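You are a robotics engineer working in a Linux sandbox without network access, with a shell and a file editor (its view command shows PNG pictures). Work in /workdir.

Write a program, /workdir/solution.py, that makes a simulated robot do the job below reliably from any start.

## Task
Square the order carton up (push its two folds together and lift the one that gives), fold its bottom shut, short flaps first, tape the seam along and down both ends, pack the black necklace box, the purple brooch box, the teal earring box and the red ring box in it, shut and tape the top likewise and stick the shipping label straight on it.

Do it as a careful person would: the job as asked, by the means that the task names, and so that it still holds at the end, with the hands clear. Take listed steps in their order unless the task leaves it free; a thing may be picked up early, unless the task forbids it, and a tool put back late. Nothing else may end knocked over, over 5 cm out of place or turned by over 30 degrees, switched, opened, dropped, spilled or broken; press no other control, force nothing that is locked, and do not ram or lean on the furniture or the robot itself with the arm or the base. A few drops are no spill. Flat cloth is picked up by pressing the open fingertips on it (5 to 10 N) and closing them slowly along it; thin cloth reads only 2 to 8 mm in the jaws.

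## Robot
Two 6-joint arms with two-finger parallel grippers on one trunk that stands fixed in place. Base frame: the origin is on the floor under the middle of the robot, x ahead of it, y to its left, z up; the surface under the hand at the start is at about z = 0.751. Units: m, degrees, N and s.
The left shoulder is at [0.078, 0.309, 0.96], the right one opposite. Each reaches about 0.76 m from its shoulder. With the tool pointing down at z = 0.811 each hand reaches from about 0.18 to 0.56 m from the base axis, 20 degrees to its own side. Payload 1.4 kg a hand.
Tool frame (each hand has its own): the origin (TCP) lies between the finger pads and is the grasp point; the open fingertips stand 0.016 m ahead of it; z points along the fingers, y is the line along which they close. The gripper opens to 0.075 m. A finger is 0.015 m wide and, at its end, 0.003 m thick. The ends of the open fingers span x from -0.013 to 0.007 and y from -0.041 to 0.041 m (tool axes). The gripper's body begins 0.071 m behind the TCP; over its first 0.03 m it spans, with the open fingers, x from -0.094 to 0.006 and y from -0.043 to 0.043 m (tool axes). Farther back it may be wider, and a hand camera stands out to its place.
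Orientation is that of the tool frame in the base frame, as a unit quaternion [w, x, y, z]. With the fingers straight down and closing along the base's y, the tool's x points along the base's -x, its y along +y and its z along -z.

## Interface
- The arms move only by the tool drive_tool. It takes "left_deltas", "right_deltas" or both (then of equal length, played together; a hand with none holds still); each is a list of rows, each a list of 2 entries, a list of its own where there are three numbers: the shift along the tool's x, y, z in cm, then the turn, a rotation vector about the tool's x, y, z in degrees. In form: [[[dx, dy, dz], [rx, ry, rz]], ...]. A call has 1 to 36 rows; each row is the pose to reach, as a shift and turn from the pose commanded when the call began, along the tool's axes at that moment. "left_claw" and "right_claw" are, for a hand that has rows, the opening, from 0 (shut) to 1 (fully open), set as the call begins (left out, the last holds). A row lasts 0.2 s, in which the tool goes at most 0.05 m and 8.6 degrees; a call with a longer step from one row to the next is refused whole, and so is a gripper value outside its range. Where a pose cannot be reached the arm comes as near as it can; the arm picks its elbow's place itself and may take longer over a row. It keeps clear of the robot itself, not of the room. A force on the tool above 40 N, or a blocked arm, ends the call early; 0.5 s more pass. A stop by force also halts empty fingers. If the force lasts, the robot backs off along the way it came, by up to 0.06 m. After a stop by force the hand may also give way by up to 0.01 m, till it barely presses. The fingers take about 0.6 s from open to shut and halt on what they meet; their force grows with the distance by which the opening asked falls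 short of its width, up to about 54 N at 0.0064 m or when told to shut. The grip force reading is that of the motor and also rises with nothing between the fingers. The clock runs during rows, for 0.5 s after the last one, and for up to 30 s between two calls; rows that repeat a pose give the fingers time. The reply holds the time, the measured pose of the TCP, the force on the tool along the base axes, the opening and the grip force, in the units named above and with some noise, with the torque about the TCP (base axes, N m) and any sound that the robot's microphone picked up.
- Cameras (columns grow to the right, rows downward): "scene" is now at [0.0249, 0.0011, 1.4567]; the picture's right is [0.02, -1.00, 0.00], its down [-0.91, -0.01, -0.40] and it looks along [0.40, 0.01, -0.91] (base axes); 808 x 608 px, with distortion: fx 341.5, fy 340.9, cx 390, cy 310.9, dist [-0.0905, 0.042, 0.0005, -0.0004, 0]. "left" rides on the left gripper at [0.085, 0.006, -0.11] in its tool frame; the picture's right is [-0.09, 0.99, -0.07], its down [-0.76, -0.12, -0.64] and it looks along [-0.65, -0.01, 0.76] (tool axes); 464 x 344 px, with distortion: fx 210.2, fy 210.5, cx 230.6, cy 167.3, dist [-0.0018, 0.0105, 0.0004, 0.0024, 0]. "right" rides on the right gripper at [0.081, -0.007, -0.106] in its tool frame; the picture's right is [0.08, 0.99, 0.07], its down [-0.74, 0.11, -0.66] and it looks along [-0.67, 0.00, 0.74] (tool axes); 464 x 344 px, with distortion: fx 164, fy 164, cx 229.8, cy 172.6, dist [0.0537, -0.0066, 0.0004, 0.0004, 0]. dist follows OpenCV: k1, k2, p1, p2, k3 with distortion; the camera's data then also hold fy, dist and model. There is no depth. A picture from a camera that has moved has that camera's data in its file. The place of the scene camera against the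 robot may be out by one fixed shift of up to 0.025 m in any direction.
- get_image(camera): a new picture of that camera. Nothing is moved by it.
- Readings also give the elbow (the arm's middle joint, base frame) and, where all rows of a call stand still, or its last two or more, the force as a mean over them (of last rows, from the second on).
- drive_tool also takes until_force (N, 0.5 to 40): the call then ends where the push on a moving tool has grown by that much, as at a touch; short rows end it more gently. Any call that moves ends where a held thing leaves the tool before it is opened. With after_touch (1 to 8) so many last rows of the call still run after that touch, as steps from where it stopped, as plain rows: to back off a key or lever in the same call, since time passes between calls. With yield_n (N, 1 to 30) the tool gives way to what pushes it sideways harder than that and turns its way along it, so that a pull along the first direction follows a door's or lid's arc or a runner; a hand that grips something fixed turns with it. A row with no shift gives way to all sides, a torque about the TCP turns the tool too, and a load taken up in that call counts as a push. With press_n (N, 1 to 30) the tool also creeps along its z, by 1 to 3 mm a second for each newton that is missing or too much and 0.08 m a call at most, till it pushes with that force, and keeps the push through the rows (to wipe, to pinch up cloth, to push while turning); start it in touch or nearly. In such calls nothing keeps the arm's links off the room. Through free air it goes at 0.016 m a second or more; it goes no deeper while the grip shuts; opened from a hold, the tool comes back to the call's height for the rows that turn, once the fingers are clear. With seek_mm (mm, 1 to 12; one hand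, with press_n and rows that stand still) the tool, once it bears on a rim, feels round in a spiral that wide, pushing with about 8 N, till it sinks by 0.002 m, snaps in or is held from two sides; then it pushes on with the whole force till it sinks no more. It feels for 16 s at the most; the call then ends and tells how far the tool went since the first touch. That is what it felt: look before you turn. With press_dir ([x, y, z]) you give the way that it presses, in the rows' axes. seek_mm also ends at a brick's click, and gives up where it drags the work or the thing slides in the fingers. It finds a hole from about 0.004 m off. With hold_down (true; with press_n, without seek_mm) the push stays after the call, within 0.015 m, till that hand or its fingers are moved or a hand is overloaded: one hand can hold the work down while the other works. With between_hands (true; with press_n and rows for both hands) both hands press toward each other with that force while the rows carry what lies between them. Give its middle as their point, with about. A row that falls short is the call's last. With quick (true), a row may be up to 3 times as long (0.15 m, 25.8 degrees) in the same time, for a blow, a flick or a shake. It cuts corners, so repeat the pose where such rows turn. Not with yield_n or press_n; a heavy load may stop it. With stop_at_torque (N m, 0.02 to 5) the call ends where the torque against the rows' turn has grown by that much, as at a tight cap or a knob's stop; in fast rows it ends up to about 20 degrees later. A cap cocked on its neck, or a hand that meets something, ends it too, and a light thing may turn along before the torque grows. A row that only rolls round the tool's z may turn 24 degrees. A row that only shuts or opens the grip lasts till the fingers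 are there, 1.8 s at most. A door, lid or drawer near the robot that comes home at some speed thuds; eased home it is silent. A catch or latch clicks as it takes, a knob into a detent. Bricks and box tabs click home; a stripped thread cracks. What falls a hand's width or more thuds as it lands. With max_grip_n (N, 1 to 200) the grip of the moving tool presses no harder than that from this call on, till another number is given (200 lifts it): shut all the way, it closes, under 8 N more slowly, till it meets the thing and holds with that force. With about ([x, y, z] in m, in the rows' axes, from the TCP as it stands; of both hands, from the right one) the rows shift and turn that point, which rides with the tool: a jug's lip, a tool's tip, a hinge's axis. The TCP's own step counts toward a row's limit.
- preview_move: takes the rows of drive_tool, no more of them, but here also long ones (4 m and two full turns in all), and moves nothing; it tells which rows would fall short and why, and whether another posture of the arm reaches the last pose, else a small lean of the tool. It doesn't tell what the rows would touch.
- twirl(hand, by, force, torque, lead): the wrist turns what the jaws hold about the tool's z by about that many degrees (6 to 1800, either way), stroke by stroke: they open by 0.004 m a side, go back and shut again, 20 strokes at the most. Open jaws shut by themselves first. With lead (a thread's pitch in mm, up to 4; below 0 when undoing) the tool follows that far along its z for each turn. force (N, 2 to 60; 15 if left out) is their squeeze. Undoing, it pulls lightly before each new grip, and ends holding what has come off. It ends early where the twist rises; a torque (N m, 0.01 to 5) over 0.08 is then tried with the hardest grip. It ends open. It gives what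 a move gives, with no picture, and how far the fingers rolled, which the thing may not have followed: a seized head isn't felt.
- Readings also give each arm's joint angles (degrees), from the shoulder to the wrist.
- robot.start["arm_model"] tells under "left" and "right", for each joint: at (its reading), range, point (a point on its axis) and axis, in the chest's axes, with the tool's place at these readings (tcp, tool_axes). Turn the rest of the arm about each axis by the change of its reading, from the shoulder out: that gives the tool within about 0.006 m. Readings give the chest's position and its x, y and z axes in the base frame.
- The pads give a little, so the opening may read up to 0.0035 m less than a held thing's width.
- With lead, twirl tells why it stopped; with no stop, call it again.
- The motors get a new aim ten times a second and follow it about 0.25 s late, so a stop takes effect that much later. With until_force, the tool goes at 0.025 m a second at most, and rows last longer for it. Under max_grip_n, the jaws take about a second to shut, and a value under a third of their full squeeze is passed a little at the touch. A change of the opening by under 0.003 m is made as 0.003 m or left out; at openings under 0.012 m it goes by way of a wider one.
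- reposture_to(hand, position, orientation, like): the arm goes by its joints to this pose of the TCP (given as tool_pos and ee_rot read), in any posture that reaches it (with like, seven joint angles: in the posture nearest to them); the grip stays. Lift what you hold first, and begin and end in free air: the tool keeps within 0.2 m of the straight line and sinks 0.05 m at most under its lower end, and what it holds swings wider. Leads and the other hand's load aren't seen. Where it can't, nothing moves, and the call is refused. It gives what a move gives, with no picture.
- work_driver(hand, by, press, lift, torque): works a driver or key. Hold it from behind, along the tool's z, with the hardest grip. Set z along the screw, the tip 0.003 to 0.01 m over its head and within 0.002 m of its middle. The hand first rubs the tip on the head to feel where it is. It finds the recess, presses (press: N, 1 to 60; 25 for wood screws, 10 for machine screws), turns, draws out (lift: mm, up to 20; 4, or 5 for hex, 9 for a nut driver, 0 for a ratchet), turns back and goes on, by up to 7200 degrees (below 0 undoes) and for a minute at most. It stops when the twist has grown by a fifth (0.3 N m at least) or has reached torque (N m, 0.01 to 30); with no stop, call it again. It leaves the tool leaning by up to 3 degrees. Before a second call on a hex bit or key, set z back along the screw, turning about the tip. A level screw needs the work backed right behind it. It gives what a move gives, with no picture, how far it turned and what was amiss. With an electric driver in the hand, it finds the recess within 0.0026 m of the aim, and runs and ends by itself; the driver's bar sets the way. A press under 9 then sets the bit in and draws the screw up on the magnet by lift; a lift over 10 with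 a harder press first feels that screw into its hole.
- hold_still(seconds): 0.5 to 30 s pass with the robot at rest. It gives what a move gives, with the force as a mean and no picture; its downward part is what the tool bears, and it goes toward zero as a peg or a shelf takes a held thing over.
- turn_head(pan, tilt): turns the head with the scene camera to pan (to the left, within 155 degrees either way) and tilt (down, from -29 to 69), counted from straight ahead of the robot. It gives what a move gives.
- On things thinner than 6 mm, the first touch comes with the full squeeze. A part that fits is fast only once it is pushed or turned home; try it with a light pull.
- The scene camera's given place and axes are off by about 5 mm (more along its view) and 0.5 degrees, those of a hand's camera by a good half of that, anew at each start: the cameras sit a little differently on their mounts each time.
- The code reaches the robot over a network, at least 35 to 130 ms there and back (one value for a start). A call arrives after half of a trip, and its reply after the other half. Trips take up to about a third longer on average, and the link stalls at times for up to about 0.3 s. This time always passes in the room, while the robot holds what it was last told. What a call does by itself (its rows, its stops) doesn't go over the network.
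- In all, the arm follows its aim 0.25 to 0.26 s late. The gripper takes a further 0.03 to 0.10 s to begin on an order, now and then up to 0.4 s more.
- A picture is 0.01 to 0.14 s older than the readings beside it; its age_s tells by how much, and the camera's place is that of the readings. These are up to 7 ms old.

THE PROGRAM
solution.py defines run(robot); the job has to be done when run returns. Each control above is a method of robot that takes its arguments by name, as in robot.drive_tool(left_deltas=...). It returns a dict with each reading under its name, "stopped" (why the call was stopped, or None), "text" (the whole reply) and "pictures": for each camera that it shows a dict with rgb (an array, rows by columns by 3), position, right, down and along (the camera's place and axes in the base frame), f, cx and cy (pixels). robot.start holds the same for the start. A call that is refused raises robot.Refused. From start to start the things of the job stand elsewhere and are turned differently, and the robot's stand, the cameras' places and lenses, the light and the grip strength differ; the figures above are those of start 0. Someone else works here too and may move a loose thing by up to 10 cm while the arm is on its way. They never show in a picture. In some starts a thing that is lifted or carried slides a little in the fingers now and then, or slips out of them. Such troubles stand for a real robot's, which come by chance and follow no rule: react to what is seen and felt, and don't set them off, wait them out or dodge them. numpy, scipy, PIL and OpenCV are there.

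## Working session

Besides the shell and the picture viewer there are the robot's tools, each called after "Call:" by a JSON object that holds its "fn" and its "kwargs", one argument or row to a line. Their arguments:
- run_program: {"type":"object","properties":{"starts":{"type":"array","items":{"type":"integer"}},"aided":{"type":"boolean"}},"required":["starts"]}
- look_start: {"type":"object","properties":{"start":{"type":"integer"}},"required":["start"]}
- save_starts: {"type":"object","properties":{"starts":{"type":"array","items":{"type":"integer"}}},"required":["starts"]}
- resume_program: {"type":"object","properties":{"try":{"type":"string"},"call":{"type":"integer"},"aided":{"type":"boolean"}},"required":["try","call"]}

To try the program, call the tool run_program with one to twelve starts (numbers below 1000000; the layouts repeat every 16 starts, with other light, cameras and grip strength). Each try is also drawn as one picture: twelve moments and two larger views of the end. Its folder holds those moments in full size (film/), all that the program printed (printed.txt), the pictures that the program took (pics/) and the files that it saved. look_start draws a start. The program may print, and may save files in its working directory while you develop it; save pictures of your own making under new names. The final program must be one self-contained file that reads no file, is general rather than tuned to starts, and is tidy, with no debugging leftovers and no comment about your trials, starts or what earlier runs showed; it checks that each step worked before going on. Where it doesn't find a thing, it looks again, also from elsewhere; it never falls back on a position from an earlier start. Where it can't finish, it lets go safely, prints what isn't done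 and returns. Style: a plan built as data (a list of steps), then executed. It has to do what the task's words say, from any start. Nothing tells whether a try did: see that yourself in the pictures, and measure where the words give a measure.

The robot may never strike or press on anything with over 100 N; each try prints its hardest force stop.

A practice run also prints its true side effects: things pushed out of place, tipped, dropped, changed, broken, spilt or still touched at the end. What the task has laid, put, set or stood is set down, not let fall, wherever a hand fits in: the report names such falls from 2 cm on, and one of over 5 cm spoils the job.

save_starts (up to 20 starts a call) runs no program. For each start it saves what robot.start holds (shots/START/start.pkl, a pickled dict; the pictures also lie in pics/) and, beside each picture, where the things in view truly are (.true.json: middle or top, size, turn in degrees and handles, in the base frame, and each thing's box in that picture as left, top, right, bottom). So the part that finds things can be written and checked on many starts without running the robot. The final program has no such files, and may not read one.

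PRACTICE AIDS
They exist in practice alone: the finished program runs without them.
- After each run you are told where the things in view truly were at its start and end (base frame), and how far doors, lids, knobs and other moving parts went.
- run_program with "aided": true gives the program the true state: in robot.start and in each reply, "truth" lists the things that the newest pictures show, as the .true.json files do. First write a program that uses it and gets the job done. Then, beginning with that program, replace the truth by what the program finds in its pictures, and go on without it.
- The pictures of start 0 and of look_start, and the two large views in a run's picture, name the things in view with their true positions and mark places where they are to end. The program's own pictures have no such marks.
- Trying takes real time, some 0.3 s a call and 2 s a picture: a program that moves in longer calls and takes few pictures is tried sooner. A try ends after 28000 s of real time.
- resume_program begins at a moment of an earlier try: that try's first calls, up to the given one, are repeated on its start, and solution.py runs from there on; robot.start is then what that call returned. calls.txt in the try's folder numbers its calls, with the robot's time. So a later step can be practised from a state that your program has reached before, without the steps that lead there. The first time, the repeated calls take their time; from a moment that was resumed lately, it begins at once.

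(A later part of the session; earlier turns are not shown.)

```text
truly, at the start (base frame, m): black necklace box middle [0.503, 0.251, 0.767], turned 124.0 degrees; order carton inside top [0.503, -0.051, 0.829], turned -135.0 degrees; purple brooch box middle [0.437, 0.13, 0.769], turned 19.0 degrees; teal earring box middle [0.532, 0.101, 0.768], turned -110.0 degrees; red ring box middle [0.6, 0.167, 0.773], turned -106.0 degrees; shipping label middle [0.689, 0.094, 0.828], turned -95.0 degrees; order carton back bottom flap middle [0.371, -0.123, 0.763], turned to 0.0 degrees (shut 90.0, open 0.0); order carton right bottom flap middle [0.35, -0.149, 0.757], turned to -0.0 degrees (shut 90.0, open 0.0); order carton back wall middle [0.431, -0.183, 0.763], turned to 178.0 degrees (shut 90.0, open 0.0); order carton front bottom flap middle [0.474, -0.021, 0.755], turned to 0.0 degrees (shut 90.0, open 0.0); order carton back top flap middle [0.49, -0.242, 0.763], turned to 0.0 degrees (shut 90.0, open 0.0); order carton left bottom flap middle [0.499, 0.0, 0.761], turned to 0.0 degrees (shut 90.0, open 0.0); order carton left wall middle [0.556, -0.057, 0.761], turned to 2.0 degrees (shut 90.0, open 0.0); order carton front top flap middle [0.593, -0.14, 0.755], turned to 0.0 degrees (shut 90.0, open 0.0); order carton left top flap middle [0.613, -0.115, 0.761], turned to 0.0 degrees (shut 90.0, open 0.0)
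truly, at the end (base frame, m): order carton middle [0.416, -0.265, 0.802], turned 133.0 degrees; red ring box middle [0.504, -0.271, 0.779], turned 42.0 degrees; shipping label middle [0.451, -0.23, 0.851], turned -137.0 degrees; order carton front top flap middle [0.443, -0.24, 0.849], turned to 90.3 degrees (shut 90.0, open 0.0); order carton left top flap middle [0.515, -0.265, 0.846], turned to 90.0 degrees (shut 90.0, open 0.0); red tape gun middle [0.544, -0.44, 0.782], turned 16.0 degrees; order carton left wall middle [0.541, -0.291, 0.802], turned to 87.3 degrees (shut 90.0, open 0.0); order carton right top flap middle [0.422, -0.16, 0.846], turned to 90.0 degrees (shut 90.0, open 0.0); order carton back top flap middle [0.494, -0.185, 0.849], turned to 90.3 degrees (shut 90.0, open 0.0)
truly, parts that move: order carton back bottom flap turns from 90 (shut) to 0 (open) degrees: 0 at the start, -4.8 to 90.3 on the way, 90.1 at the end; order carton right bottom flap turns from 90 (shut) to 0 (open) degrees: -0 at the start, -4.4 to 166.1 on the way, 89.7 at the end; order carton back wall turns from 90 (shut) to 0 (open) degrees: 178 at the start, 45 to 178 on the way, 92.7 at the end; order carton front bottom flap turns from 90 (shut) to 0 (open) degrees: 0 at the start, -4.2 to 90.4 on the way, 90.1 at the end; order carton back top flap turns from 90 (shut) to 0 (open) degrees: 0 at the start, -3.2 to 90.3 on the way, 90.3 at the end; order carton left bottom flap turns from 90 (shut) to 0 (open) degrees: 0 at the start, 0 to 163.8 on the way, 89.7 at the end; order carton left wall turns from 90 (shut) to 0 (open) degrees: 2 at the start, 2 to 135 on the way, 87.3 at the end; order carton front top flap turns from 90 (shut) to 0 (open) degrees: 0 at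 the start, -1.1 to 90.4 on the way, 90.3 at the end
The order is packed, taped and labelled.

start 5164: the program ran to its end; ended at 855 s after 499 calls; force stops 0; side effects: none; picture: runs/132_start5164/film.png
truly, at the start (base frame, m): order carton middle [0.502, -0.057, 0.743], turned -98.0 degrees; black necklace box middle [0.356, 0.255, 0.756], turned -67.0 degrees; order carton inside top [0.46, -0.052, 0.817], turned -98.0 degrees; purple brooch box middle [0.378, 0.132, 0.758], turned -14.0 degrees; teal earring box middle [0.491, 0.148, 0.757], turned -79.0 degrees; red ring box middle [0.484, 0.244, 0.762], turned -101.0 degrees; shipping label middle [0.602, 0.173, 0.817], turned -91.0 degrees; order carton front bottom flap middle [0.419, -0.046, 0.743], turned to 0.0 degrees (shut 90.0, open 0.0); order carton left bottom flap middle [0.426, -0.014, 0.749], turned to 0.0 degrees (shut 90.0, open 0.0); order carton back bottom flap middle [0.4, -0.19, 0.752], turned to 0.0 degrees (shut 90.0, open 0.0); order carton left wall middle [0.506, -0.025, 0.749], turned to 2.0 degrees (shut 90.0, open 0.0); order carton back wall middle [0.483, -0.201, 0.752], turned to 178.0 degrees (shut 90.0, open 0.0); order carton left top flap middle [0.587, -0.036, 0.749], turned to 0.0 degrees (shut 90.0, open 0.0); order carton front top flap middle [0.586, -0.069, 0.743], turned to 0.0 degrees (shut 90.0, open 0.0); order carton back top flap middle [0.567, -0.212, 0.752], turned to 0.0 degrees (shut 90.0, open 0.0); flower brooch middle [0.552, 0.572, 0.747], turned -175.0 degrees
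truly, at the end (base frame, m): order carton middle [0.402, -0.267, 0.791], turned 132.0 degrees; red ring box middle [0.486, -0.273, 0.768], turned 43.0 degrees; shipping label middle [0.44, -0.233, 0.84], turned -137.0 degrees; order carton front top flap middle [0.429, -0.242, 0.838], turned to 90.3 degrees (shut 90.0, open 0.0); order carton left top flap middle [0.501, -0.268, 0.835], turned to 90.0 degrees (shut 90.0, open 0.0); order slip middle [0.56, 0.454, 0.742], turned -145.0 degrees; order carton left wall middle [0.527, -0.294, 0.791], turned to 87.3 degrees (shut 90.0, open 0.0); flower brooch middle [0.552, 0.572, 0.747], turned -175.0 degrees; order carton right top flap middle [0.409, -0.162, 0.835], turned to 90.0 degrees (shut 90.0, open 0.0); order carton back top flap middle [0.48, -0.187, 0.838], turned to 90.3 degrees (shut 90.0, open 0.0); order carton right wall middle [0.383, -0.136, 0.791], turned to 87.3 degrees (shut 90.0, open 0.0); red tape gun middle [0.6, -0.409, 0.771], turned 2.0 degrees; bead bracelet middle [0.564, 0.673, 0.748]
truly, parts that move: order carton front bottom flap turns from 90 (shut) to 0 (open) degrees: 0 at the start, -5.7 to 90.3 on the way, 90.1 at the end; order carton left bottom flap turns from 90 (shut) to 0 (open) degrees: 0 at the start, 0 to 164.8 on the way, 89.8 at the end; order carton back bottom flap turns from 90 (shut) to 0 (open) degrees: 0 at the start, -6.6 to 90.3 on the way, 90.1 at the end; order carton left wall turns from 90 (shut) to 0 (open) degrees: 2 at the start, 2 to 135 on the way, 87.3 at the end; order carton back wall turns from 90 (shut) to 0 (open) degrees: 178 at the start, 45 to 178 on the way, 92.7 at the end; order carton left top flap turns from 90 (shut) to 0 (open) degrees: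 0 at the start, -0.2 to 128.6 on the way, 90 at the end; order carton front top flap turns from 90 (shut) to 0 (open) degrees: 0 at the start, -0.1 to 90.3 on the way, 90.3 at the end; order carton back top flap turns from 90 (shut) to 0 (open) degrees: 0 at the start, -1.5 to 90.3 on the way, 90.3 at the end
The order is packed, taped and labelled.

start 5183: the program ran to its end; ended at 985 s after 578 calls; force stops 0; side effects: none; picture: runs/132_start5183/film.png
truly, at the start (base frame, m): order carton middle [0.456, -0.072, 0.743], turned -88.0 degrees; black necklace box middle [0.349, 0.254, 0.755], turned 80.0 degrees; order carton inside top [0.414, -0.074, 0.817], turned -88.0 degrees; purple brooch box middle [0.334, 0.165, 0.757], turned -141.0 degrees; teal earring box middle [0.449, 0.18, 0.756], turned -123.0 degrees; red ring box middle [0.473, 0.311, 0.761], turned -74.0 degrees; shipping label middle [0.594, 0.181, 0.816], turned -79.0 degrees; order carton left bottom flap middle [0.374, -0.043, 0.749], turned to 0.0 degrees (shut 90.0, open 0.0); order carton front bottom flap middle [0.372, -0.075, 0.743], turned to 0.0 degrees (shut 90.0, open 0.0); order carton left wall middle [0.454, -0.04, 0.749], turned to 2.0 degrees (shut 90.0, open 0.0); order carton back bottom flap middle [0.377, -0.22, 0.751], turned to 0.0 degrees (shut 90.0, open 0.0); order carton back wall middle [0.461, -0.217, 0.751], turned to 178.0 degrees (shut 90.0, open 0.0); order carton left top flap middle [0.535, -0.037, 0.749], turned to 0.0 degrees (shut 90.0, open 0.0); order carton front top flap middle [0.54, -0.069, 0.743], turned to 0.0 degrees (shut 90.0, open 0.0); order carton back top flap middle [0.545, -0.214, 0.751], turned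 to 0.0 degrees (shut 90.0, open 0.0); label feeder middle [0.62, 0.186, 0.779], turned -79.0 degrees
truly, at the end (base frame, m): order carton middle [0.404, -0.263, 0.79], turned 136.0 degrees; red ring box middle [0.493, -0.265, 0.767], turned -42.0 degrees; shipping label middle [0.435, -0.23, 0.839], turned -134.0 degrees; order slip middle [0.536, 0.469, 0.741], turned -84.0 degrees; order carton front top flap middle [0.43, -0.236, 0.837], turned to 90.3 degrees (shut 90.0, open 0.0); flower brooch middle [0.518, 0.578, 0.746], turned -174.0 degrees; order carton left top flap middle [0.502, -0.257, 0.834], turned to 90.0 degrees (shut 90.0, open 0.0); order carton left wall middle [0.53, -0.282, 0.79], turned to 87.3 degrees (shut 90.0, open 0.0); order carton right top flap middle [0.404, -0.158, 0.834], turned to 90.0 degrees (shut 90.0, open 0.0); red tape gun middle [0.562, -0.396, 0.77], turned 45.0 degrees; bead bracelet middle [0.527, 0.679, 0.747]; order carton back top flap middle [0.477, -0.179, 0.837], turned to 90.3 degrees (shut 90.0, open 0.0); gift box lid middle [0.648, 0.587, 0.768], turned -171.0 degrees; hang tag middle [0.662, 0.463, 0.741], turned -79.0 degrees
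truly, parts that move: order carton left bottom flap turns from 90 (shut) to 0 (open) degrees: 0 at the start, 0 to 162.2 on the way, 89.9 at the end; order carton front bottom flap turns from 90 (shut) to 0 (open) degrees: 0 at the start, -5.6 to 90.4 on the way, 90 at the end; order carton left wall turns from 90 (shut) to 0 (open) degrees: 2 at the start, 2 to 135 on the way, 87.3 at the end; order carton back bottom flap turns from 90 (shut) to 0 (open) degrees: 0 at the start, -10.4 to 90.3 on the way, 90 at the end; order carton back wall turns from 90 (shut) to 0 (open) degrees: 178 at the start, 45 to 178 on the way, 92.7 at the end; order carton left top flap turns from 90 (shut) to 0 (open) degrees: 0 at the start, -0.8 to 128.6 on the way, 90 at the end; order carton front top flap turns from 90 (shut) to 0 (open) degrees: 0 at the start, -0.9 to 90.4 on the way, 90.3 at the end; order carton back top flap turns from 90 (shut) to 0 (open) degrees: 0 at the start, -3.3 to 90.3 on the way, 90.3 at the end
The order is packed, taped and labelled.
```

```bash
cd /workdir && ls && ls -d runs/* 2>/dev/null | tail -5; ls -dt */ | head; cmp solution.py dev/final_130.txt && echo same; wc -l dev/*.py
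```

```text
__pycache__
dev
dryall.sh
final.sh
gl
lg
lq
mk.sh
pics
runs
sh.py
shots
solution.py
start0
sub.py
tc.sh
v
runs/132_start5113
runs/132_start5130
runs/132_start5147
runs/132_start5164
runs/132_start5183
runs/
__pycache__/
dev/
shots/
v/
pics/
start0/
same
    48 dev/ba.py
    35 dev/ba2.py
   132 dev/calib.py
   190 dev/cam.py
   175 dev/dbg.py
    80 dev/drive.py
     6 dev/dropper.py
    32 dev/dry.py
   310 dev/erect.py
    54 dev/exp1.py
    24 dev/exp10.py
    44 dev/exp11.py
    24 dev/exp12.py
    16 dev/exp13.py
    53 dev/exp14.py
    39 dev/exp15.py
    38 dev/exp16.py
    49 dev/exp17.py
    49 dev/exp18.py
    61 dev/exp19.py
    32 dev/exp2.py
    19 dev/exp20.py
    37 dev/exp21.py
    25 dev/exp22.py
    25 dev/exp23.py
    23 dev/exp24.py
     9 dev/exp25.py
    29 dev/exp26.py
    19 dev/exp27.py
    38 dev/exp28.py
    19 dev/exp29.py
    27 dev/exp3.py
    43 dev/exp30.py
    84 dev/exp31.py
    92 dev/exp32.py
    82 dev/exp33.py
    52 dev/exp34.py
    46 dev/exp35.py
    48 dev/exp36.py
    10 dev/exp37.py
    13 dev/exp38.py
    25 dev/exp39.py
    36 dev/exp4.py
    22 dev/exp40.py
    27 dev/exp41.py
     6 dev/exp42.py
    22 dev/exp43.py
     8 dev/exp44.py
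     8 dev/exp45.py
    35 dev/exp5.py
    34 dev/exp6.py
    35 dev/exp7.py
    26 dev/exp8.py
    17 dev/exp9.py
   244 dev/flaps.py
   109 dev/job.py
   138 dev/kin.py
    85 dev/label.py
    58 dev/lib.py
    80 dev/main.py
    21 dev/mkds.py
    17 dev/mont.py
   207 dev/pack.py
    50 dev/prim.py
    48 dev/ref.py
    21 dev/replay.py
   267 dev/rig.py
   347 dev/room.py
    15 dev/routelog.py
   195 dev/see.py
    55 dev/sight_carton.py
    98 dev/sight_gun.py
    59 dev/sight_things.py
    30 dev/sol.py
     7 dev/stepwise.py
   235 dev/tape.py
    20 dev/tbox.py
    28 dev/tcal.py
    20 dev/tcar.py
     8 dev/tcar2.py
    16 dev/tfall.py
    17 dev/tgun.py
    32 dev/truesight.py
  5059 total
```

```bash
cd /workdir && cat dev/see.py
```

```text
# ---------------------------------------------------------------- looking

EYE = np.array([0.083, 0, -0.108])


def look_down_on(job, hand, spot):
    """A hand's picture of a spot from above."""
    arm, blocks = job.arm[hand], job.room.blocks()

    def cost(q):
        p, R = pose = arm.true_pose(q, 0)
        sight = spot - p - R @ EYE
        return (2 * job.room.squeeze({hand: pose}, FULL_GAP, blocks, 0.04) + np.sum((sight / 0.1 + 3.3 * Z) ** 2)
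                + np.sum(((unit(sight) @ R - turn(Y, -18) @ Z) / 0.15) ** 2))

    job.go(hand, arm.true_pose(tune(cost, arm.USUAL, [35, 20, 25, 30, 25, 50], 12, 40)[0], 0), FULL_GAP)
    job.rig.grip({hand: arm.claw})
    view = job.look(hand)
    job.park(hand)
    return view


def see(job, name, find, enough, near, camera="scene"):
    """Find a thing with a camera; failing that, with the free hands out of the way, and then with their cameras."""
    def views():
        yield job.look(camera)
        for hand in free:
            job.park(hand)
        yield job.look()
        for hand in free:
            with suppress(Trouble):
                yield look_down_on(job, hand, near * LEVEL + job.room.level * Z)

    free = [h for h in HANDS[::1 if near[1] > 0 else -1] if h not in job.room.carried and not job.arm[h].push.any()]
    for view in views():
        score, thing = find(view)
        note_seen(job, name, score, thing, view)
        if score > enough:
            return thing
    raise Trouble(f"the {name} is not to be seen")


def see_carton(job):
    """The carton as it should be by now; failing that, as it was last seen; failing that, turned or sheared otherwise."""
    def find(view):
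        found = find_carton(view, job.carton, job.tints)
        if found[0] < 0.5 or job.troubles:
            found = best([found, find_carton(view, job.things["carton"], job.tints)])
        for known in dict.fromkeys([job.carton, job.things["carton"]]):
            if found[0] < 0.45:
                found = best([found, *(find_carton(view, guess, job.tints) for guess in variants(known))])
        return found

    job.expect(job.note("carton", see(job, "carton", find, 0.42, job.carton.p)))
    follow_the_rest(job)
    return job.carton


def find_on_table(job, view, name, size, near, reach):
    """A box anywhere but among the machines."""
    def barred(places):
        back, feeder = (distances(places, np.array(job.room.things[machine])) for machine in ("back", "feeder"))
        return (back < 0.075) | (feeder < 0.012)

    return find_box(view, name, size, near * LEVEL + job.room.level * Z, reach, barred)


def follow_the_rest(job):
    """Keep track of the boxes and the gun as far as the last picture shows them."""
    for name, thing in job.things.items():
        if name in BOXES and name in job.room.things:
            score, box = find_on_table(job, job.view, name, thing.size, thing.p, 0.11)
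            if score > 2 and np.linalg.norm(box.p - thing.p) > 0.01:
                note_seen(job, name, score, box, job.view, True)
                job.note(name, box)
    if "gun" in job.room.things:
        score, gun = find_gun(job.view, job.things["gun"].p * LEVEL + job.room.level * Z, 0.11)
        if score > 0.85 and np.linalg.norm(gun.p - job.things["gun"].p) > 0.01:
            note_seen(job, "tape gun", score, gun, job.view, True)
            note_gun(job, gun)


def check_unmoved(job):
    """With the hands near it, the carton should still be where it was."""
    there, carton = find_carton(job.look(), job.carton, job.tints)
    here, _ = fit_edges(job.view, job.carton.shifted, [0.002, 0.002, 1, 1] + [0.5] * 4, (2, 2))
    note_seen(job, "carton", there, carton, job.view, 'here %.2f gulf %.0f' % (here, 1000 * gulf(carton.place, job.carton.place)))
    check(gulf(carton.place, job.carton.place) < 0.01 or there < here + 0.06, "the carton has been moved")


def note_gun(job, gun):
    """If the gun has been moved while it lay on the table, the place where it belongs has moved with it."""
    home, last = job.gun_home, job.things.get("gun")
    if home is None:
        job.gun_home, job.gun_colours = gun, gun_colours(job.view, gun)
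    elif "gun" not in job.fallen and np.linalg.norm(gun.p - last.p) > 0.03:
        job.gun_home = Gun(home.p + gun.p - last.p, gun.R @ last.R.T @ home.R)
    return job.note("gun", gun)


def see_gun(job, camera="scene"):
    def find(view):
        if "gun" not in job.fallen or camera in HANDS:
            return find_gun(view, near * LEVEL + floor, reach)
        score, gun = find_fallen_gun(view, near * LEVEL + floor, reach, job.gun_colours, job.carton.blocks())
        return score + 0.2, gun

    near, reach = (job.things["gun"].p, 0.16) if "gun" in job.room.things else (WORK - 0.42 * Y, 0.32)
    floor = job.room.level * Z
    return note_gun(job, see(job, "tape gun", find, 0.75, near, camera))


def see_box(job, name, camera="scene"):
    """A box near where it was, as it lay or upright; failing that, anywhere and on any face. In its old place a fainter match will do."""
    def find(view):
        score, found = best(find_on_table(job, view, name, lying, near, reach) for lying in {tuple(size), BOXES[name]})
        if score < 1.8:
            score, found = best(find_on_table(job, view, name, BOXES[name] @ order, WORK, 0.4) for order in np.array([[X, Y, Z], [X, Z, Y]]))
        return score + 0.4 * (np.linalg.norm(found.p - near) < 0.01), found

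    box = job.things.get(name)
    near, size, reach = (box.p, box.size, 0.12) if box else (WORK + 0.1 * Y, BOXES[name], 0.3)
    return job.note(name, see(job, name, find, 1.7, near, camera))


def see_label(job):
    near = WORK + [0.12, 0.06, job.room.level + FEEDER[2]]
    label = job.note("label", see(job, "label", lambda view: find_label(view, near, 0.28, range(-54, 55, 6)), 1.8, near))
    job.note("feeder", Block(label.p + label.R @ [0.026, 0, -FEEDER[2] / 2], label.R, FEEDER))
    return label


def check_gun_held(job):
    check(job.arm["right"].gap > 0.015, "the tape gun is not in the hand")


def see_held_gun(job):
    """Find the gun's place in the right hand and tell whether it sits well. With no hub to be seen, it hangs by its handle's end."""
    check_gun_held(job)
    view = job.rig.look("right")
    p, R = view.tool

    def model(x):
        S = R @ GUN_GRASP[1].T
        return Gun(p + S @ (x[:3] - GUN_GRASP[0]), S @ turn(Y, x[3]))

    def fit(z):
        shifts = np.outer(np.arange(-0.018, 0.019, 0.002), X) + z * Z
        x = np.r_[shifts[hub_contrast(view, model(np.zeros(4)), shifts).argmax()], 0]
        return fit_hub(view, model, x, np.array([0.01, 0.004, 0.015, 6]), (0.006, 0.004, 0.003))

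    gun, miss = min(map(fit, (-0.03, -0.015, -0.005, 0.005, 0.015)), key=lambda found: found[1])
    log('  held', np.round(1000 * ((gun.p - p) @ R @ GUN_GRASP[1].T + GUN_GRASP[0]), 1), rotvec(GUN_GRASP[1] @ R.T @ gun.R), '%.3f mm' % (1000 * miss), '%.2f' % hub_contrast(view, gun)[0])
    sits_well = hub_contrast(view, gun)[0] > min(0.4, miss / 0.00011)
    gun = job.note("gun", gun if sits_well else model(np.array([0.06, 0, -0.033, 0])))
    job.held = Gun((gun.p - p) @ R, R.T @ gun.R)
    job.room.carry("right", "gun")
    return sits_well


def see_held_label(job, way):
    """The label in the left hand, which should point a certain way."""
    p, R = job.arm["left"].pose
    for _ in range(2):
        share, label = find_held_label(job.rig.look("scene"), p + R @ TIP, way)
        note_seen(job, "label", share, label, job.view, 'droop %.0f' % math.degrees(math.asin(-label.R[2, 0])))
        if share > 0.3:
            return label
    raise Trouble("the label is not in the hand")


def look_around(job):
    """Learn the arms' and cameras' errors, and find the table and all things on it."""
    views, points = survey(job.rig)
    job.room = room = Room(job.rig, table_height(points))
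    room.things["back"] = [backdrop(points)]
    job.expect(job.note("carton", see(job, "flat carton", lambda view: find_flat_carton(view, room.level), 0.42, WORK - 0.2 * Y)))
    job.tints = tints(views[-1], job.carton)
    see_label(job)
    see_gun(job)
    for name in BOXES:
        see_box(job, name)
    job.park()


def knows_all_things(job):
    return all(name in job.things for name in BOXES)


def look_again(job):
    if knows_all_things(job):
        see_carton(job)
        see_gun(job)
```

```bash
cd /workdir && cat dev/flaps.py
```

```text
# ---------------------------------------------------------------- shifting the carton and folding its flaps

STRADDLE, HOOK = 0.04, 0.055

# For each hand: its short flap, how far it bends it, and its usual lean. An empty carton has room for more than a full one.
TUCKING = {"left": (3, 162, [14, -16, 90, -15, 9, 0, 0.028]), "right": (1, 162, [14, 10, -90, -15, -6, 0, -0.028])}
BENDING = {"left": (3, 138, [38, 0, 0, -5, 0, 0, 0]), "right": (1, 130, [12, 28, -70, -7, -8, -12, -0.006])}


def carry_by_a_flap(job, goal):
    """Take the open carton toward a place by one of its upright flaps. Without a bottom it would shear if it were drawn."""
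    room, c = job.room, job.carton

    def state(x, s):
        return c.moved(*(c.place + s * min(1, x[2]) * (goal - c.place)))

    def hold(hand, side, way, x, s, up=0.0):
        return {hand: flap_pinch(state(x, s), side, way, *x[:2], up)}

    def stretch(how, x):
        return 8 * (1 - x[2]) - min(12, *(job.arm[how[0]].margin(hold(*how, x, *key)[how[0]]) for key in keys))

    def cost(how, x):
        return 5 * max(0, 1 - x[2]) + sum(room.squeeze(hold(*how, x, s, up), 0.03, blocks, snug=np.delete(state(x, s).blocks(), 4 + how[1], 0))
                                          for s, up in keys)

    blocks, keys = room.blocks(["carton"]), ((0, 0), (0, 0.042), (1, 0), (1, 0.042))
    guesses = sorted(min((stretch(how, x) + abs(x[0] - 25) / 40 + how[1] % 2, how, x) for x in product(range(-45, 66, 10), [0], [1.1, 0.5]))
                     for how in product(HANDS, np.flatnonzero(c.flaps[0] < 20), (1, -1)))
    x, _, how = min(((*tune(partial(cost, how), x, [12, 0.012, 0.1], 3, 12), how) for _, how, x in guesses[:3]),
                    key=lambda plan: round(plan[1], 1))
    log('   by', how[0], int(how[1]), how[2], x, '%.1f' % _)
    job.go(how[0], hold(*how, x, 0, 0.042)[how[0]], 0.04)
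    check_unmoved(job)
    job.move(hold(*how, x, 0), step=0.02)
    job.pinch(how[0])
    job.move([hold(*how, x, s, 0.004 if is_turned_over(job) else 0.03) for s in np.linspace(0, 1, 7)] + [hold(*how, x, 1)], step=0.02)
    job.jaws(how[0], 0.025)
    job.move(hold(*how, x, 1, 0.042))
    job.expect(state(x, 1))


def clamping(middle, K, angles, off=0.0):
    """The hands' poses with a fingertip on each long wall; each hand has its lean, pitch and roll."""
    return {hand: touch(middle + side * K[:, 1] * (WIDTH / 2 + CARD + off), -side * K[:, 1],
                        K @ turn(Y, -pitch) @ turn(X, -side * lean) @ DOWN @ turn(Z, side * roll))
            for hand, side, (lean, pitch, roll) in zip(HANDS, (1, -1), np.reshape(angles, (2, 3)))}


def slide_between_hands(job, goal):
    """Slide a carton whose flaps are all folded to a place."""
    room, c, blocks = job.room, job.carton, job.room.blocks(["carton"])
    states = [c.moved(*place) for place in np.linspace(c.place, goal, 5)]

    def hands(x, m, off=0.0):
        return clamping(m.p + 0.015 * Z, m.R, x, off)

    x, _ = tune(lambda x: sum(room.squeeze(hands(x, m, off), 0, blocks, snug=m.blocks()) for m, off in product(states[::4], (0, 0.02))),
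                [42, 35, -18] * 2, [5, 15, 3] * 2)
    for hand in HANDS:
        job.go(hand, hands(x, c, 0.02)[hand], 0)
    check_unmoved(job)
    job.move(hands(x, c), step=0.01)
    job.bear(left=-4 * c.R[:, 1], right=4 * c.R[:, 1])
    job.move([hands(x, m) for m in states], step=0.01, spin=4,
             push={"left": [-4 * m.R[:, 1] for m in states], "right": [4 * m.R[:, 1] for m in states]})
    job.bear(left=NONE, right=NONE)
    job.move(hands(x, job.expect(states[-1]), 0.02))


def place_carton(job, places):
    """Bring the standing carton to the best of some places that is free."""
    c = see_carton(job)
    goal = min(places, key=lambda place: job.crowding(c.moved(*place), want=0.04) + 4 * gulf(place, places[0]))
    for _ in range(5):
        upright = c.flaps[0].min() < 20
        if (np.abs(goal - c.place) < np.array([0.01, 0.015, 3.5]) * (1 if upright else 2)).all():
            return
        (carry_by_a_flap if upright else slide_between_hands)(job, goal)
        job.park()
        c = see_carton(job)
    raise Trouble("the carton does not stay where it is put")


def short_fingers(c, plan, angle, r=0.05, off=0.0):
    """The hands' poses with a fingertip on each short flap."""
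    poses = {}
    for hand, (side, most, x) in plan.items():
        (run, face), (_, along, out) = c.flap(side, 0, min(angle, most)), c.side(side)
        lean, aside, roll = x[:3] + np.interp(angle, [most - 78, most], [0, 1]) * np.array(x[3:6])
        R = turn(along, lean) @ turn(out, aside) @ turn(Z, roll) @ frame(-Z, x=out)
        poses[hand] = touch(c.hinge(side) + r * run + (CARD / 2 + off) * face + x[6] * along, -face, R)
    return poses


def fold_short_flaps(job, usual):
    """Both hands bend the short flaps well past flat, so that they stay down."""
    room, c, plan = job.room, job.carton, dict(usual)
    deepest, ready, blocks = usual["left"][1], (0, 0.09, 0.015), room.blocks(["carton"])
    if c.flaps[0, 2] > 20 or (usual is TUCKING and c.flaps[0, 1::2].min() > deepest - 100):
        return

    def force(hand, angle):
        return -c.flap(plan[hand][0], 0, angle)[1] * np.interp(angle, [0, 20, 140, 162], [0.5, 3.3, 3.5, 6])

    keys = [(k, c.folded(0, k[0], 0, k[0]).blocks()) for k in (ready, (0, 0.058), (90,), (130,))]
    for hand, (side, most, x) in usual.items():
        x, _ = tune(lambda x: sum(room.squeeze(short_fingers(c, {**plan, hand: (side, most, x)}, *k), 0, blocks, snug=b) for k, b in keys),
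                    x, [3, 8, 12, 2, 5, 8, 0.008], 6, 20)
        plan[hand] = side, most, x
    fingers = partial(short_fingers, c, plan)
    for hand in HANDS:
        job.go(hand, fingers(*ready)[hand], 0)
    check_unmoved(job)
    job.move([fingers(0, 0.058, 0.015), fingers(0, 0.058)], step=0.02)
    more = dict.fromkeys(HANDS, NONE)
    for angles in ([9], [18], [28], [34, 40], [48, 55], [*range(64, deepest, 9), deepest]):
        job.move([fingers(a, np.interp(a, [0, 90], [0.058, 0.05])) for a in angles], step=0.02,
                 push={h: [force(h, a) + more[h] * np.interp(a, [55, 100], [1, 0]) for a in angles] for h in HANDS})
        more = {h: np.clip(job.arm[h].felt - force(h, angles[-1]), -2.5, 2.5) for h in HANDS}
    job.move(fingers(deepest - 18), push={h: NONE for h in HANDS})
    job.move([fingers(a) for a in range(deepest - 38, 39, -20)] + [fingers(*ready)], step=0.02)
    job.expect(c.folded(0, deepest - 67, 0, deepest - 67))
    job.park()
    check(see_carton(job).flaps[0, 1::2].min() > deepest - 100, "a short flap has not stayed down")


def on_flap(c, side, along, angle, r, off=0.0):
    run, face = c.flap(side, 0, angle)
    return c.hinge(side) + r * run + (CARD / 2 + off) * face + along * c.R[:, 0]


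def trap_short_flaps(job):
    """The right hand holds both short flaps flat while the left twists the far long flap over them.

    The pinch then rolls into a push that creases this flap, so that it keeps them down by itself.
    """
    room, c = job.room, job.carton
    if c.flaps[0, 2] > 40 or c.flaps[0, 0] > 20:
        return
    u, v = c.R[:, 0], c.R[:, 1]

    def pinch(x, angle, off=0.0):
        return c.hinge(2) + (FLAP - 0.014 + off) * c.flap(2, 0, angle)[0] + x[1] * u, turn(u, angle) @ leaning(u, x[0])

    def push(gap, twist, *where):
        R = turn(u, twist) @ leaning(u, 52 + 0.45 * twist)
        return on_flap(c, 2, -0.066, *where) - R @ [0.007, gap / 2, TIP[2]], R

    def bar(x, up):
        high = max(0, up - 0.04)
        R = turn(u, x[3] + 250 * high) @ leaning(u, 600 * high - 35)
        return c.p + (DEPTH / 2 - 0.008 + up) * Z - 0.054 * u + x[2] * v - R @ [-0.008, 0, TIP[2]], R

    blocks, near_flap, bent = room.blocks(["carton"]), c.blocks()[4:5], max(0, c.flaps[0, 2])
    x, _ = tune(lambda x: sum(room.squeeze({"left": pinch(x, a, off), "right": bar(x, up)}, 0, blocks, snug=near_flap)
                              for a, off, up in ((0, 0.045, 0.09), (0, 0, 0.04), (34, 0, 0))) + room.squeeze({"left": pinch(x, 60)}, 0, blocks),
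                [78, -0.08, 0, 14], [5, 0.003, 0.004, 4], 4, 15)
    job.go("left", pinch(x, bent, 0.045), 0.034)
    check_unmoved(job)
    job.move({"left": pinch(x, bent)})
    job.pinch("left")
    job.go("right", bar(x, 0.09), 0)
    job.move({"right": [bar(x, 0.04), bar(x, 0)], "left": pinch(x, 0)}, step=0.01, push={"right": [NONE, -2 * Z]})
    job.bear(right=np.clip(job.arm["right"].felt[2], -5.5, -1) * Z)
    job.move({"left": [pinch(x, a) for a in (5, 10, 15, 20, 27, 34)]}, push={"left": -4 * Z})
    job.move({"right": [bar(x, 0.04), bar(x, 0.09)]}, push={"right": [NONE] * 2})
    job.expect(c.folded(0, 85, 34, 85))
    job.park("right")
    job.move({"left": [pinch(x, a) for a in (42, 51, 60)]})
    for gap, stages in ((0.028, [(48, 56), (32, 62)]), (STRADDLE, [(16, 69), (0, 76), (0, 83), (0, 90)])):
        job.jaws("left", gap)
        job.move({"left": [push(gap, twist, a, 0.061 - twist / 6000) for twist, a in stages]}, step=0.007,
                 push={"left": [-4.5 * c.flap(2, 0, min(a, 72))[1] for _, a in stages]})
    job.move({"left": [push(STRADDLE, 0, *where) for where in ((70, 0.056), (50, 0.056), (46, 0.085, 0.012))]}, step=0.012,
             push={"left": [NONE] * 3})
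    job.expect(c.folded(0, 86, 52, 86))
    job.park()
    check(see_carton(job).flaps[0, 2] > 20, "the far long flap does not hold the short ones down")


def fold_long_flaps(job):
    """Fold both long flaps flat. The left hand ends up holding them, a finger on each.

    While the near flap is pushed over, the left hand has one finger on the far flap and one behind the far wall.
    """
    room, c = job.room, job.carton
    u, v, bent = c.R[:, 0], c.R[:, 1], max(0, c.flaps[0, 0] - 10) + min(0, c.flaps[0, 0])

    def near(x, angle, *where):
        return touch(on_flap(c, 0, -0.005, angle, *where), -c.flap(0, 0, angle)[1], turn(u, x[0]) @ turn(Z, x[1]) @ leaning(u, x[2]))

    def hook(x, *where):
        R = turn(u, -28) @ leaning(u, x[3])
        return on_flap(c, 2, -0.005, *where) - R @ [0.007, -HOOK / 2, TIP[2]], R

    def astride(x, *where):
        R = turn(Z, x[5]) @ leaning(u, x[4])
        return on_flap(c, 2, -0.048, *where) - R @ [0.007, STRADDLE / 2, TIP[2]], R

    def fold(hand, finger, side, angles, reach, backing):
        more, other = NONE, other_hand(hand)
        for angle in (a for a in angles if a > min(c.flaps[0, side] + 8, 80)):
            force = more - np.clip((angle - c.flaps[0, side]) / (3 + 2 * side), 0, 5) * c.flap(side, 0, angle)[1]
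            job.move({hand: finger(x, angle, reach - angle / 6500), other: job.arm[other].aim}, step=0.007,
                     push={hand: force, other: backing - 0.8 * (force @ v) * v})
            more = np.clip(more + job.arm[hand].felt - force, -2.5, 2.5)

    def check_flat(hand):
        check(apart(job.arm[hand].pose, job.arm[hand].aim)[0] < 0.018, "a long flap has jammed")

    blocks = room.blocks(["carton"])
    keys = [(left, a, b, c.folded(a[0], 90, b[0], 90).blocks()) for left, a, b in (
        (hook, (0, 0.012, 0.02), (30, 0.05, 0.02)), (hook, (0, 0.06), (90, 0.04)), (hook, (90, 0.046), (90, 0.046)),
        (astride, (90, 0.046), (46, 0.085, 0.02)), (astride, (90, 0.046), (90, 0.054)))]
    x, _ = tune(lambda x: sum(room.squeeze({"left": left(x, *b), "right": near(x, *a)}, {"left": HOOK if left is hook else STRADDLE, "right": 0},
                                           blocks, snug=shape) for left, a, b, shape in keys),
                [42, 0, -8, 50, 52, -5], [8, 15, 10, 10, 10, 10], 5, 20)
    job.go("left", hook(x, c.flaps[0, 2], 0.05, 0.025), HOOK)
    job.go("right", near(x, 0, 0.02, 0.025), 0)
    check_unmoved(job)
    job.move({"left": hook(x, c.flaps[0, 2], 0.048), "right": near(x, 0, 0.012)})
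    fold("left", hook, 2, (16, 32, 50), 0.053, NONE)
    job.expect(c.folded(*np.maximum(c.flaps[0], [0, 0, 40, 0])))
    job.move({"left": [hook(x, 70, 0.047), hook(x, 85, 0.044), hook(x, 90, 0.042)], "right": job.arm["right"].aim}, step=0.005,
             push={"left": [-4.5 * v - 6 * Z, -3.5 * v - 7 * Z, -v - 7 * Z], "right": [3.5 * v, 2.5 * v, v]})
    check_flat("left")
    job.move({"left": hook(x, 90, 0.047), "right": [near(x, 0, 0.012, 0.006), near(x, bent, 0.06, 0.004)]}, step=0.015,
             push={"left": -7 * Z, "right": [NONE] * 2})
    fold("right", near, 0, (14, 28, 43, 58, 75, 90), 0.06, -7 * Z)
    check_flat("right")
    pin = near(x, 90, 0.046)
    job.move({"left": [hook(x, 65, 0.043), hook(x, 46, 0.05), hook(x, 46, 0.07, 0.02)], "right": pin}, step=0.015,
             push={"left": [NONE] * 3, "right": [-8 * Z] * 3})
    job.move({"left": [astride(x, 46, 0.085, 0.02), astride(x, 46, 0.055)]}, step=0.012, claws={"left": STRADDLE / FULL_GAP})
    angles = (55, 65, 75, 83, 90)
    job.move({"left": [astride(x, a, 0.054) for a in angles]}, step=0.007, push={"left": [-c.flap(2, 0, a)[1] * (a - 46) / 9 for a in angles]})
    job.bear(left=-14 * Z, right=NONE)
    job.move({"right": [raised(pin, 0.015), near(x, 90, -0.02, 0.05)]})
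    job.expect(c.folded(90, 90, 90, 90))
    job.park("right")
    check(see_carton(job).flaps[0, ::2].min() > 72, "a long flap has got away")
```

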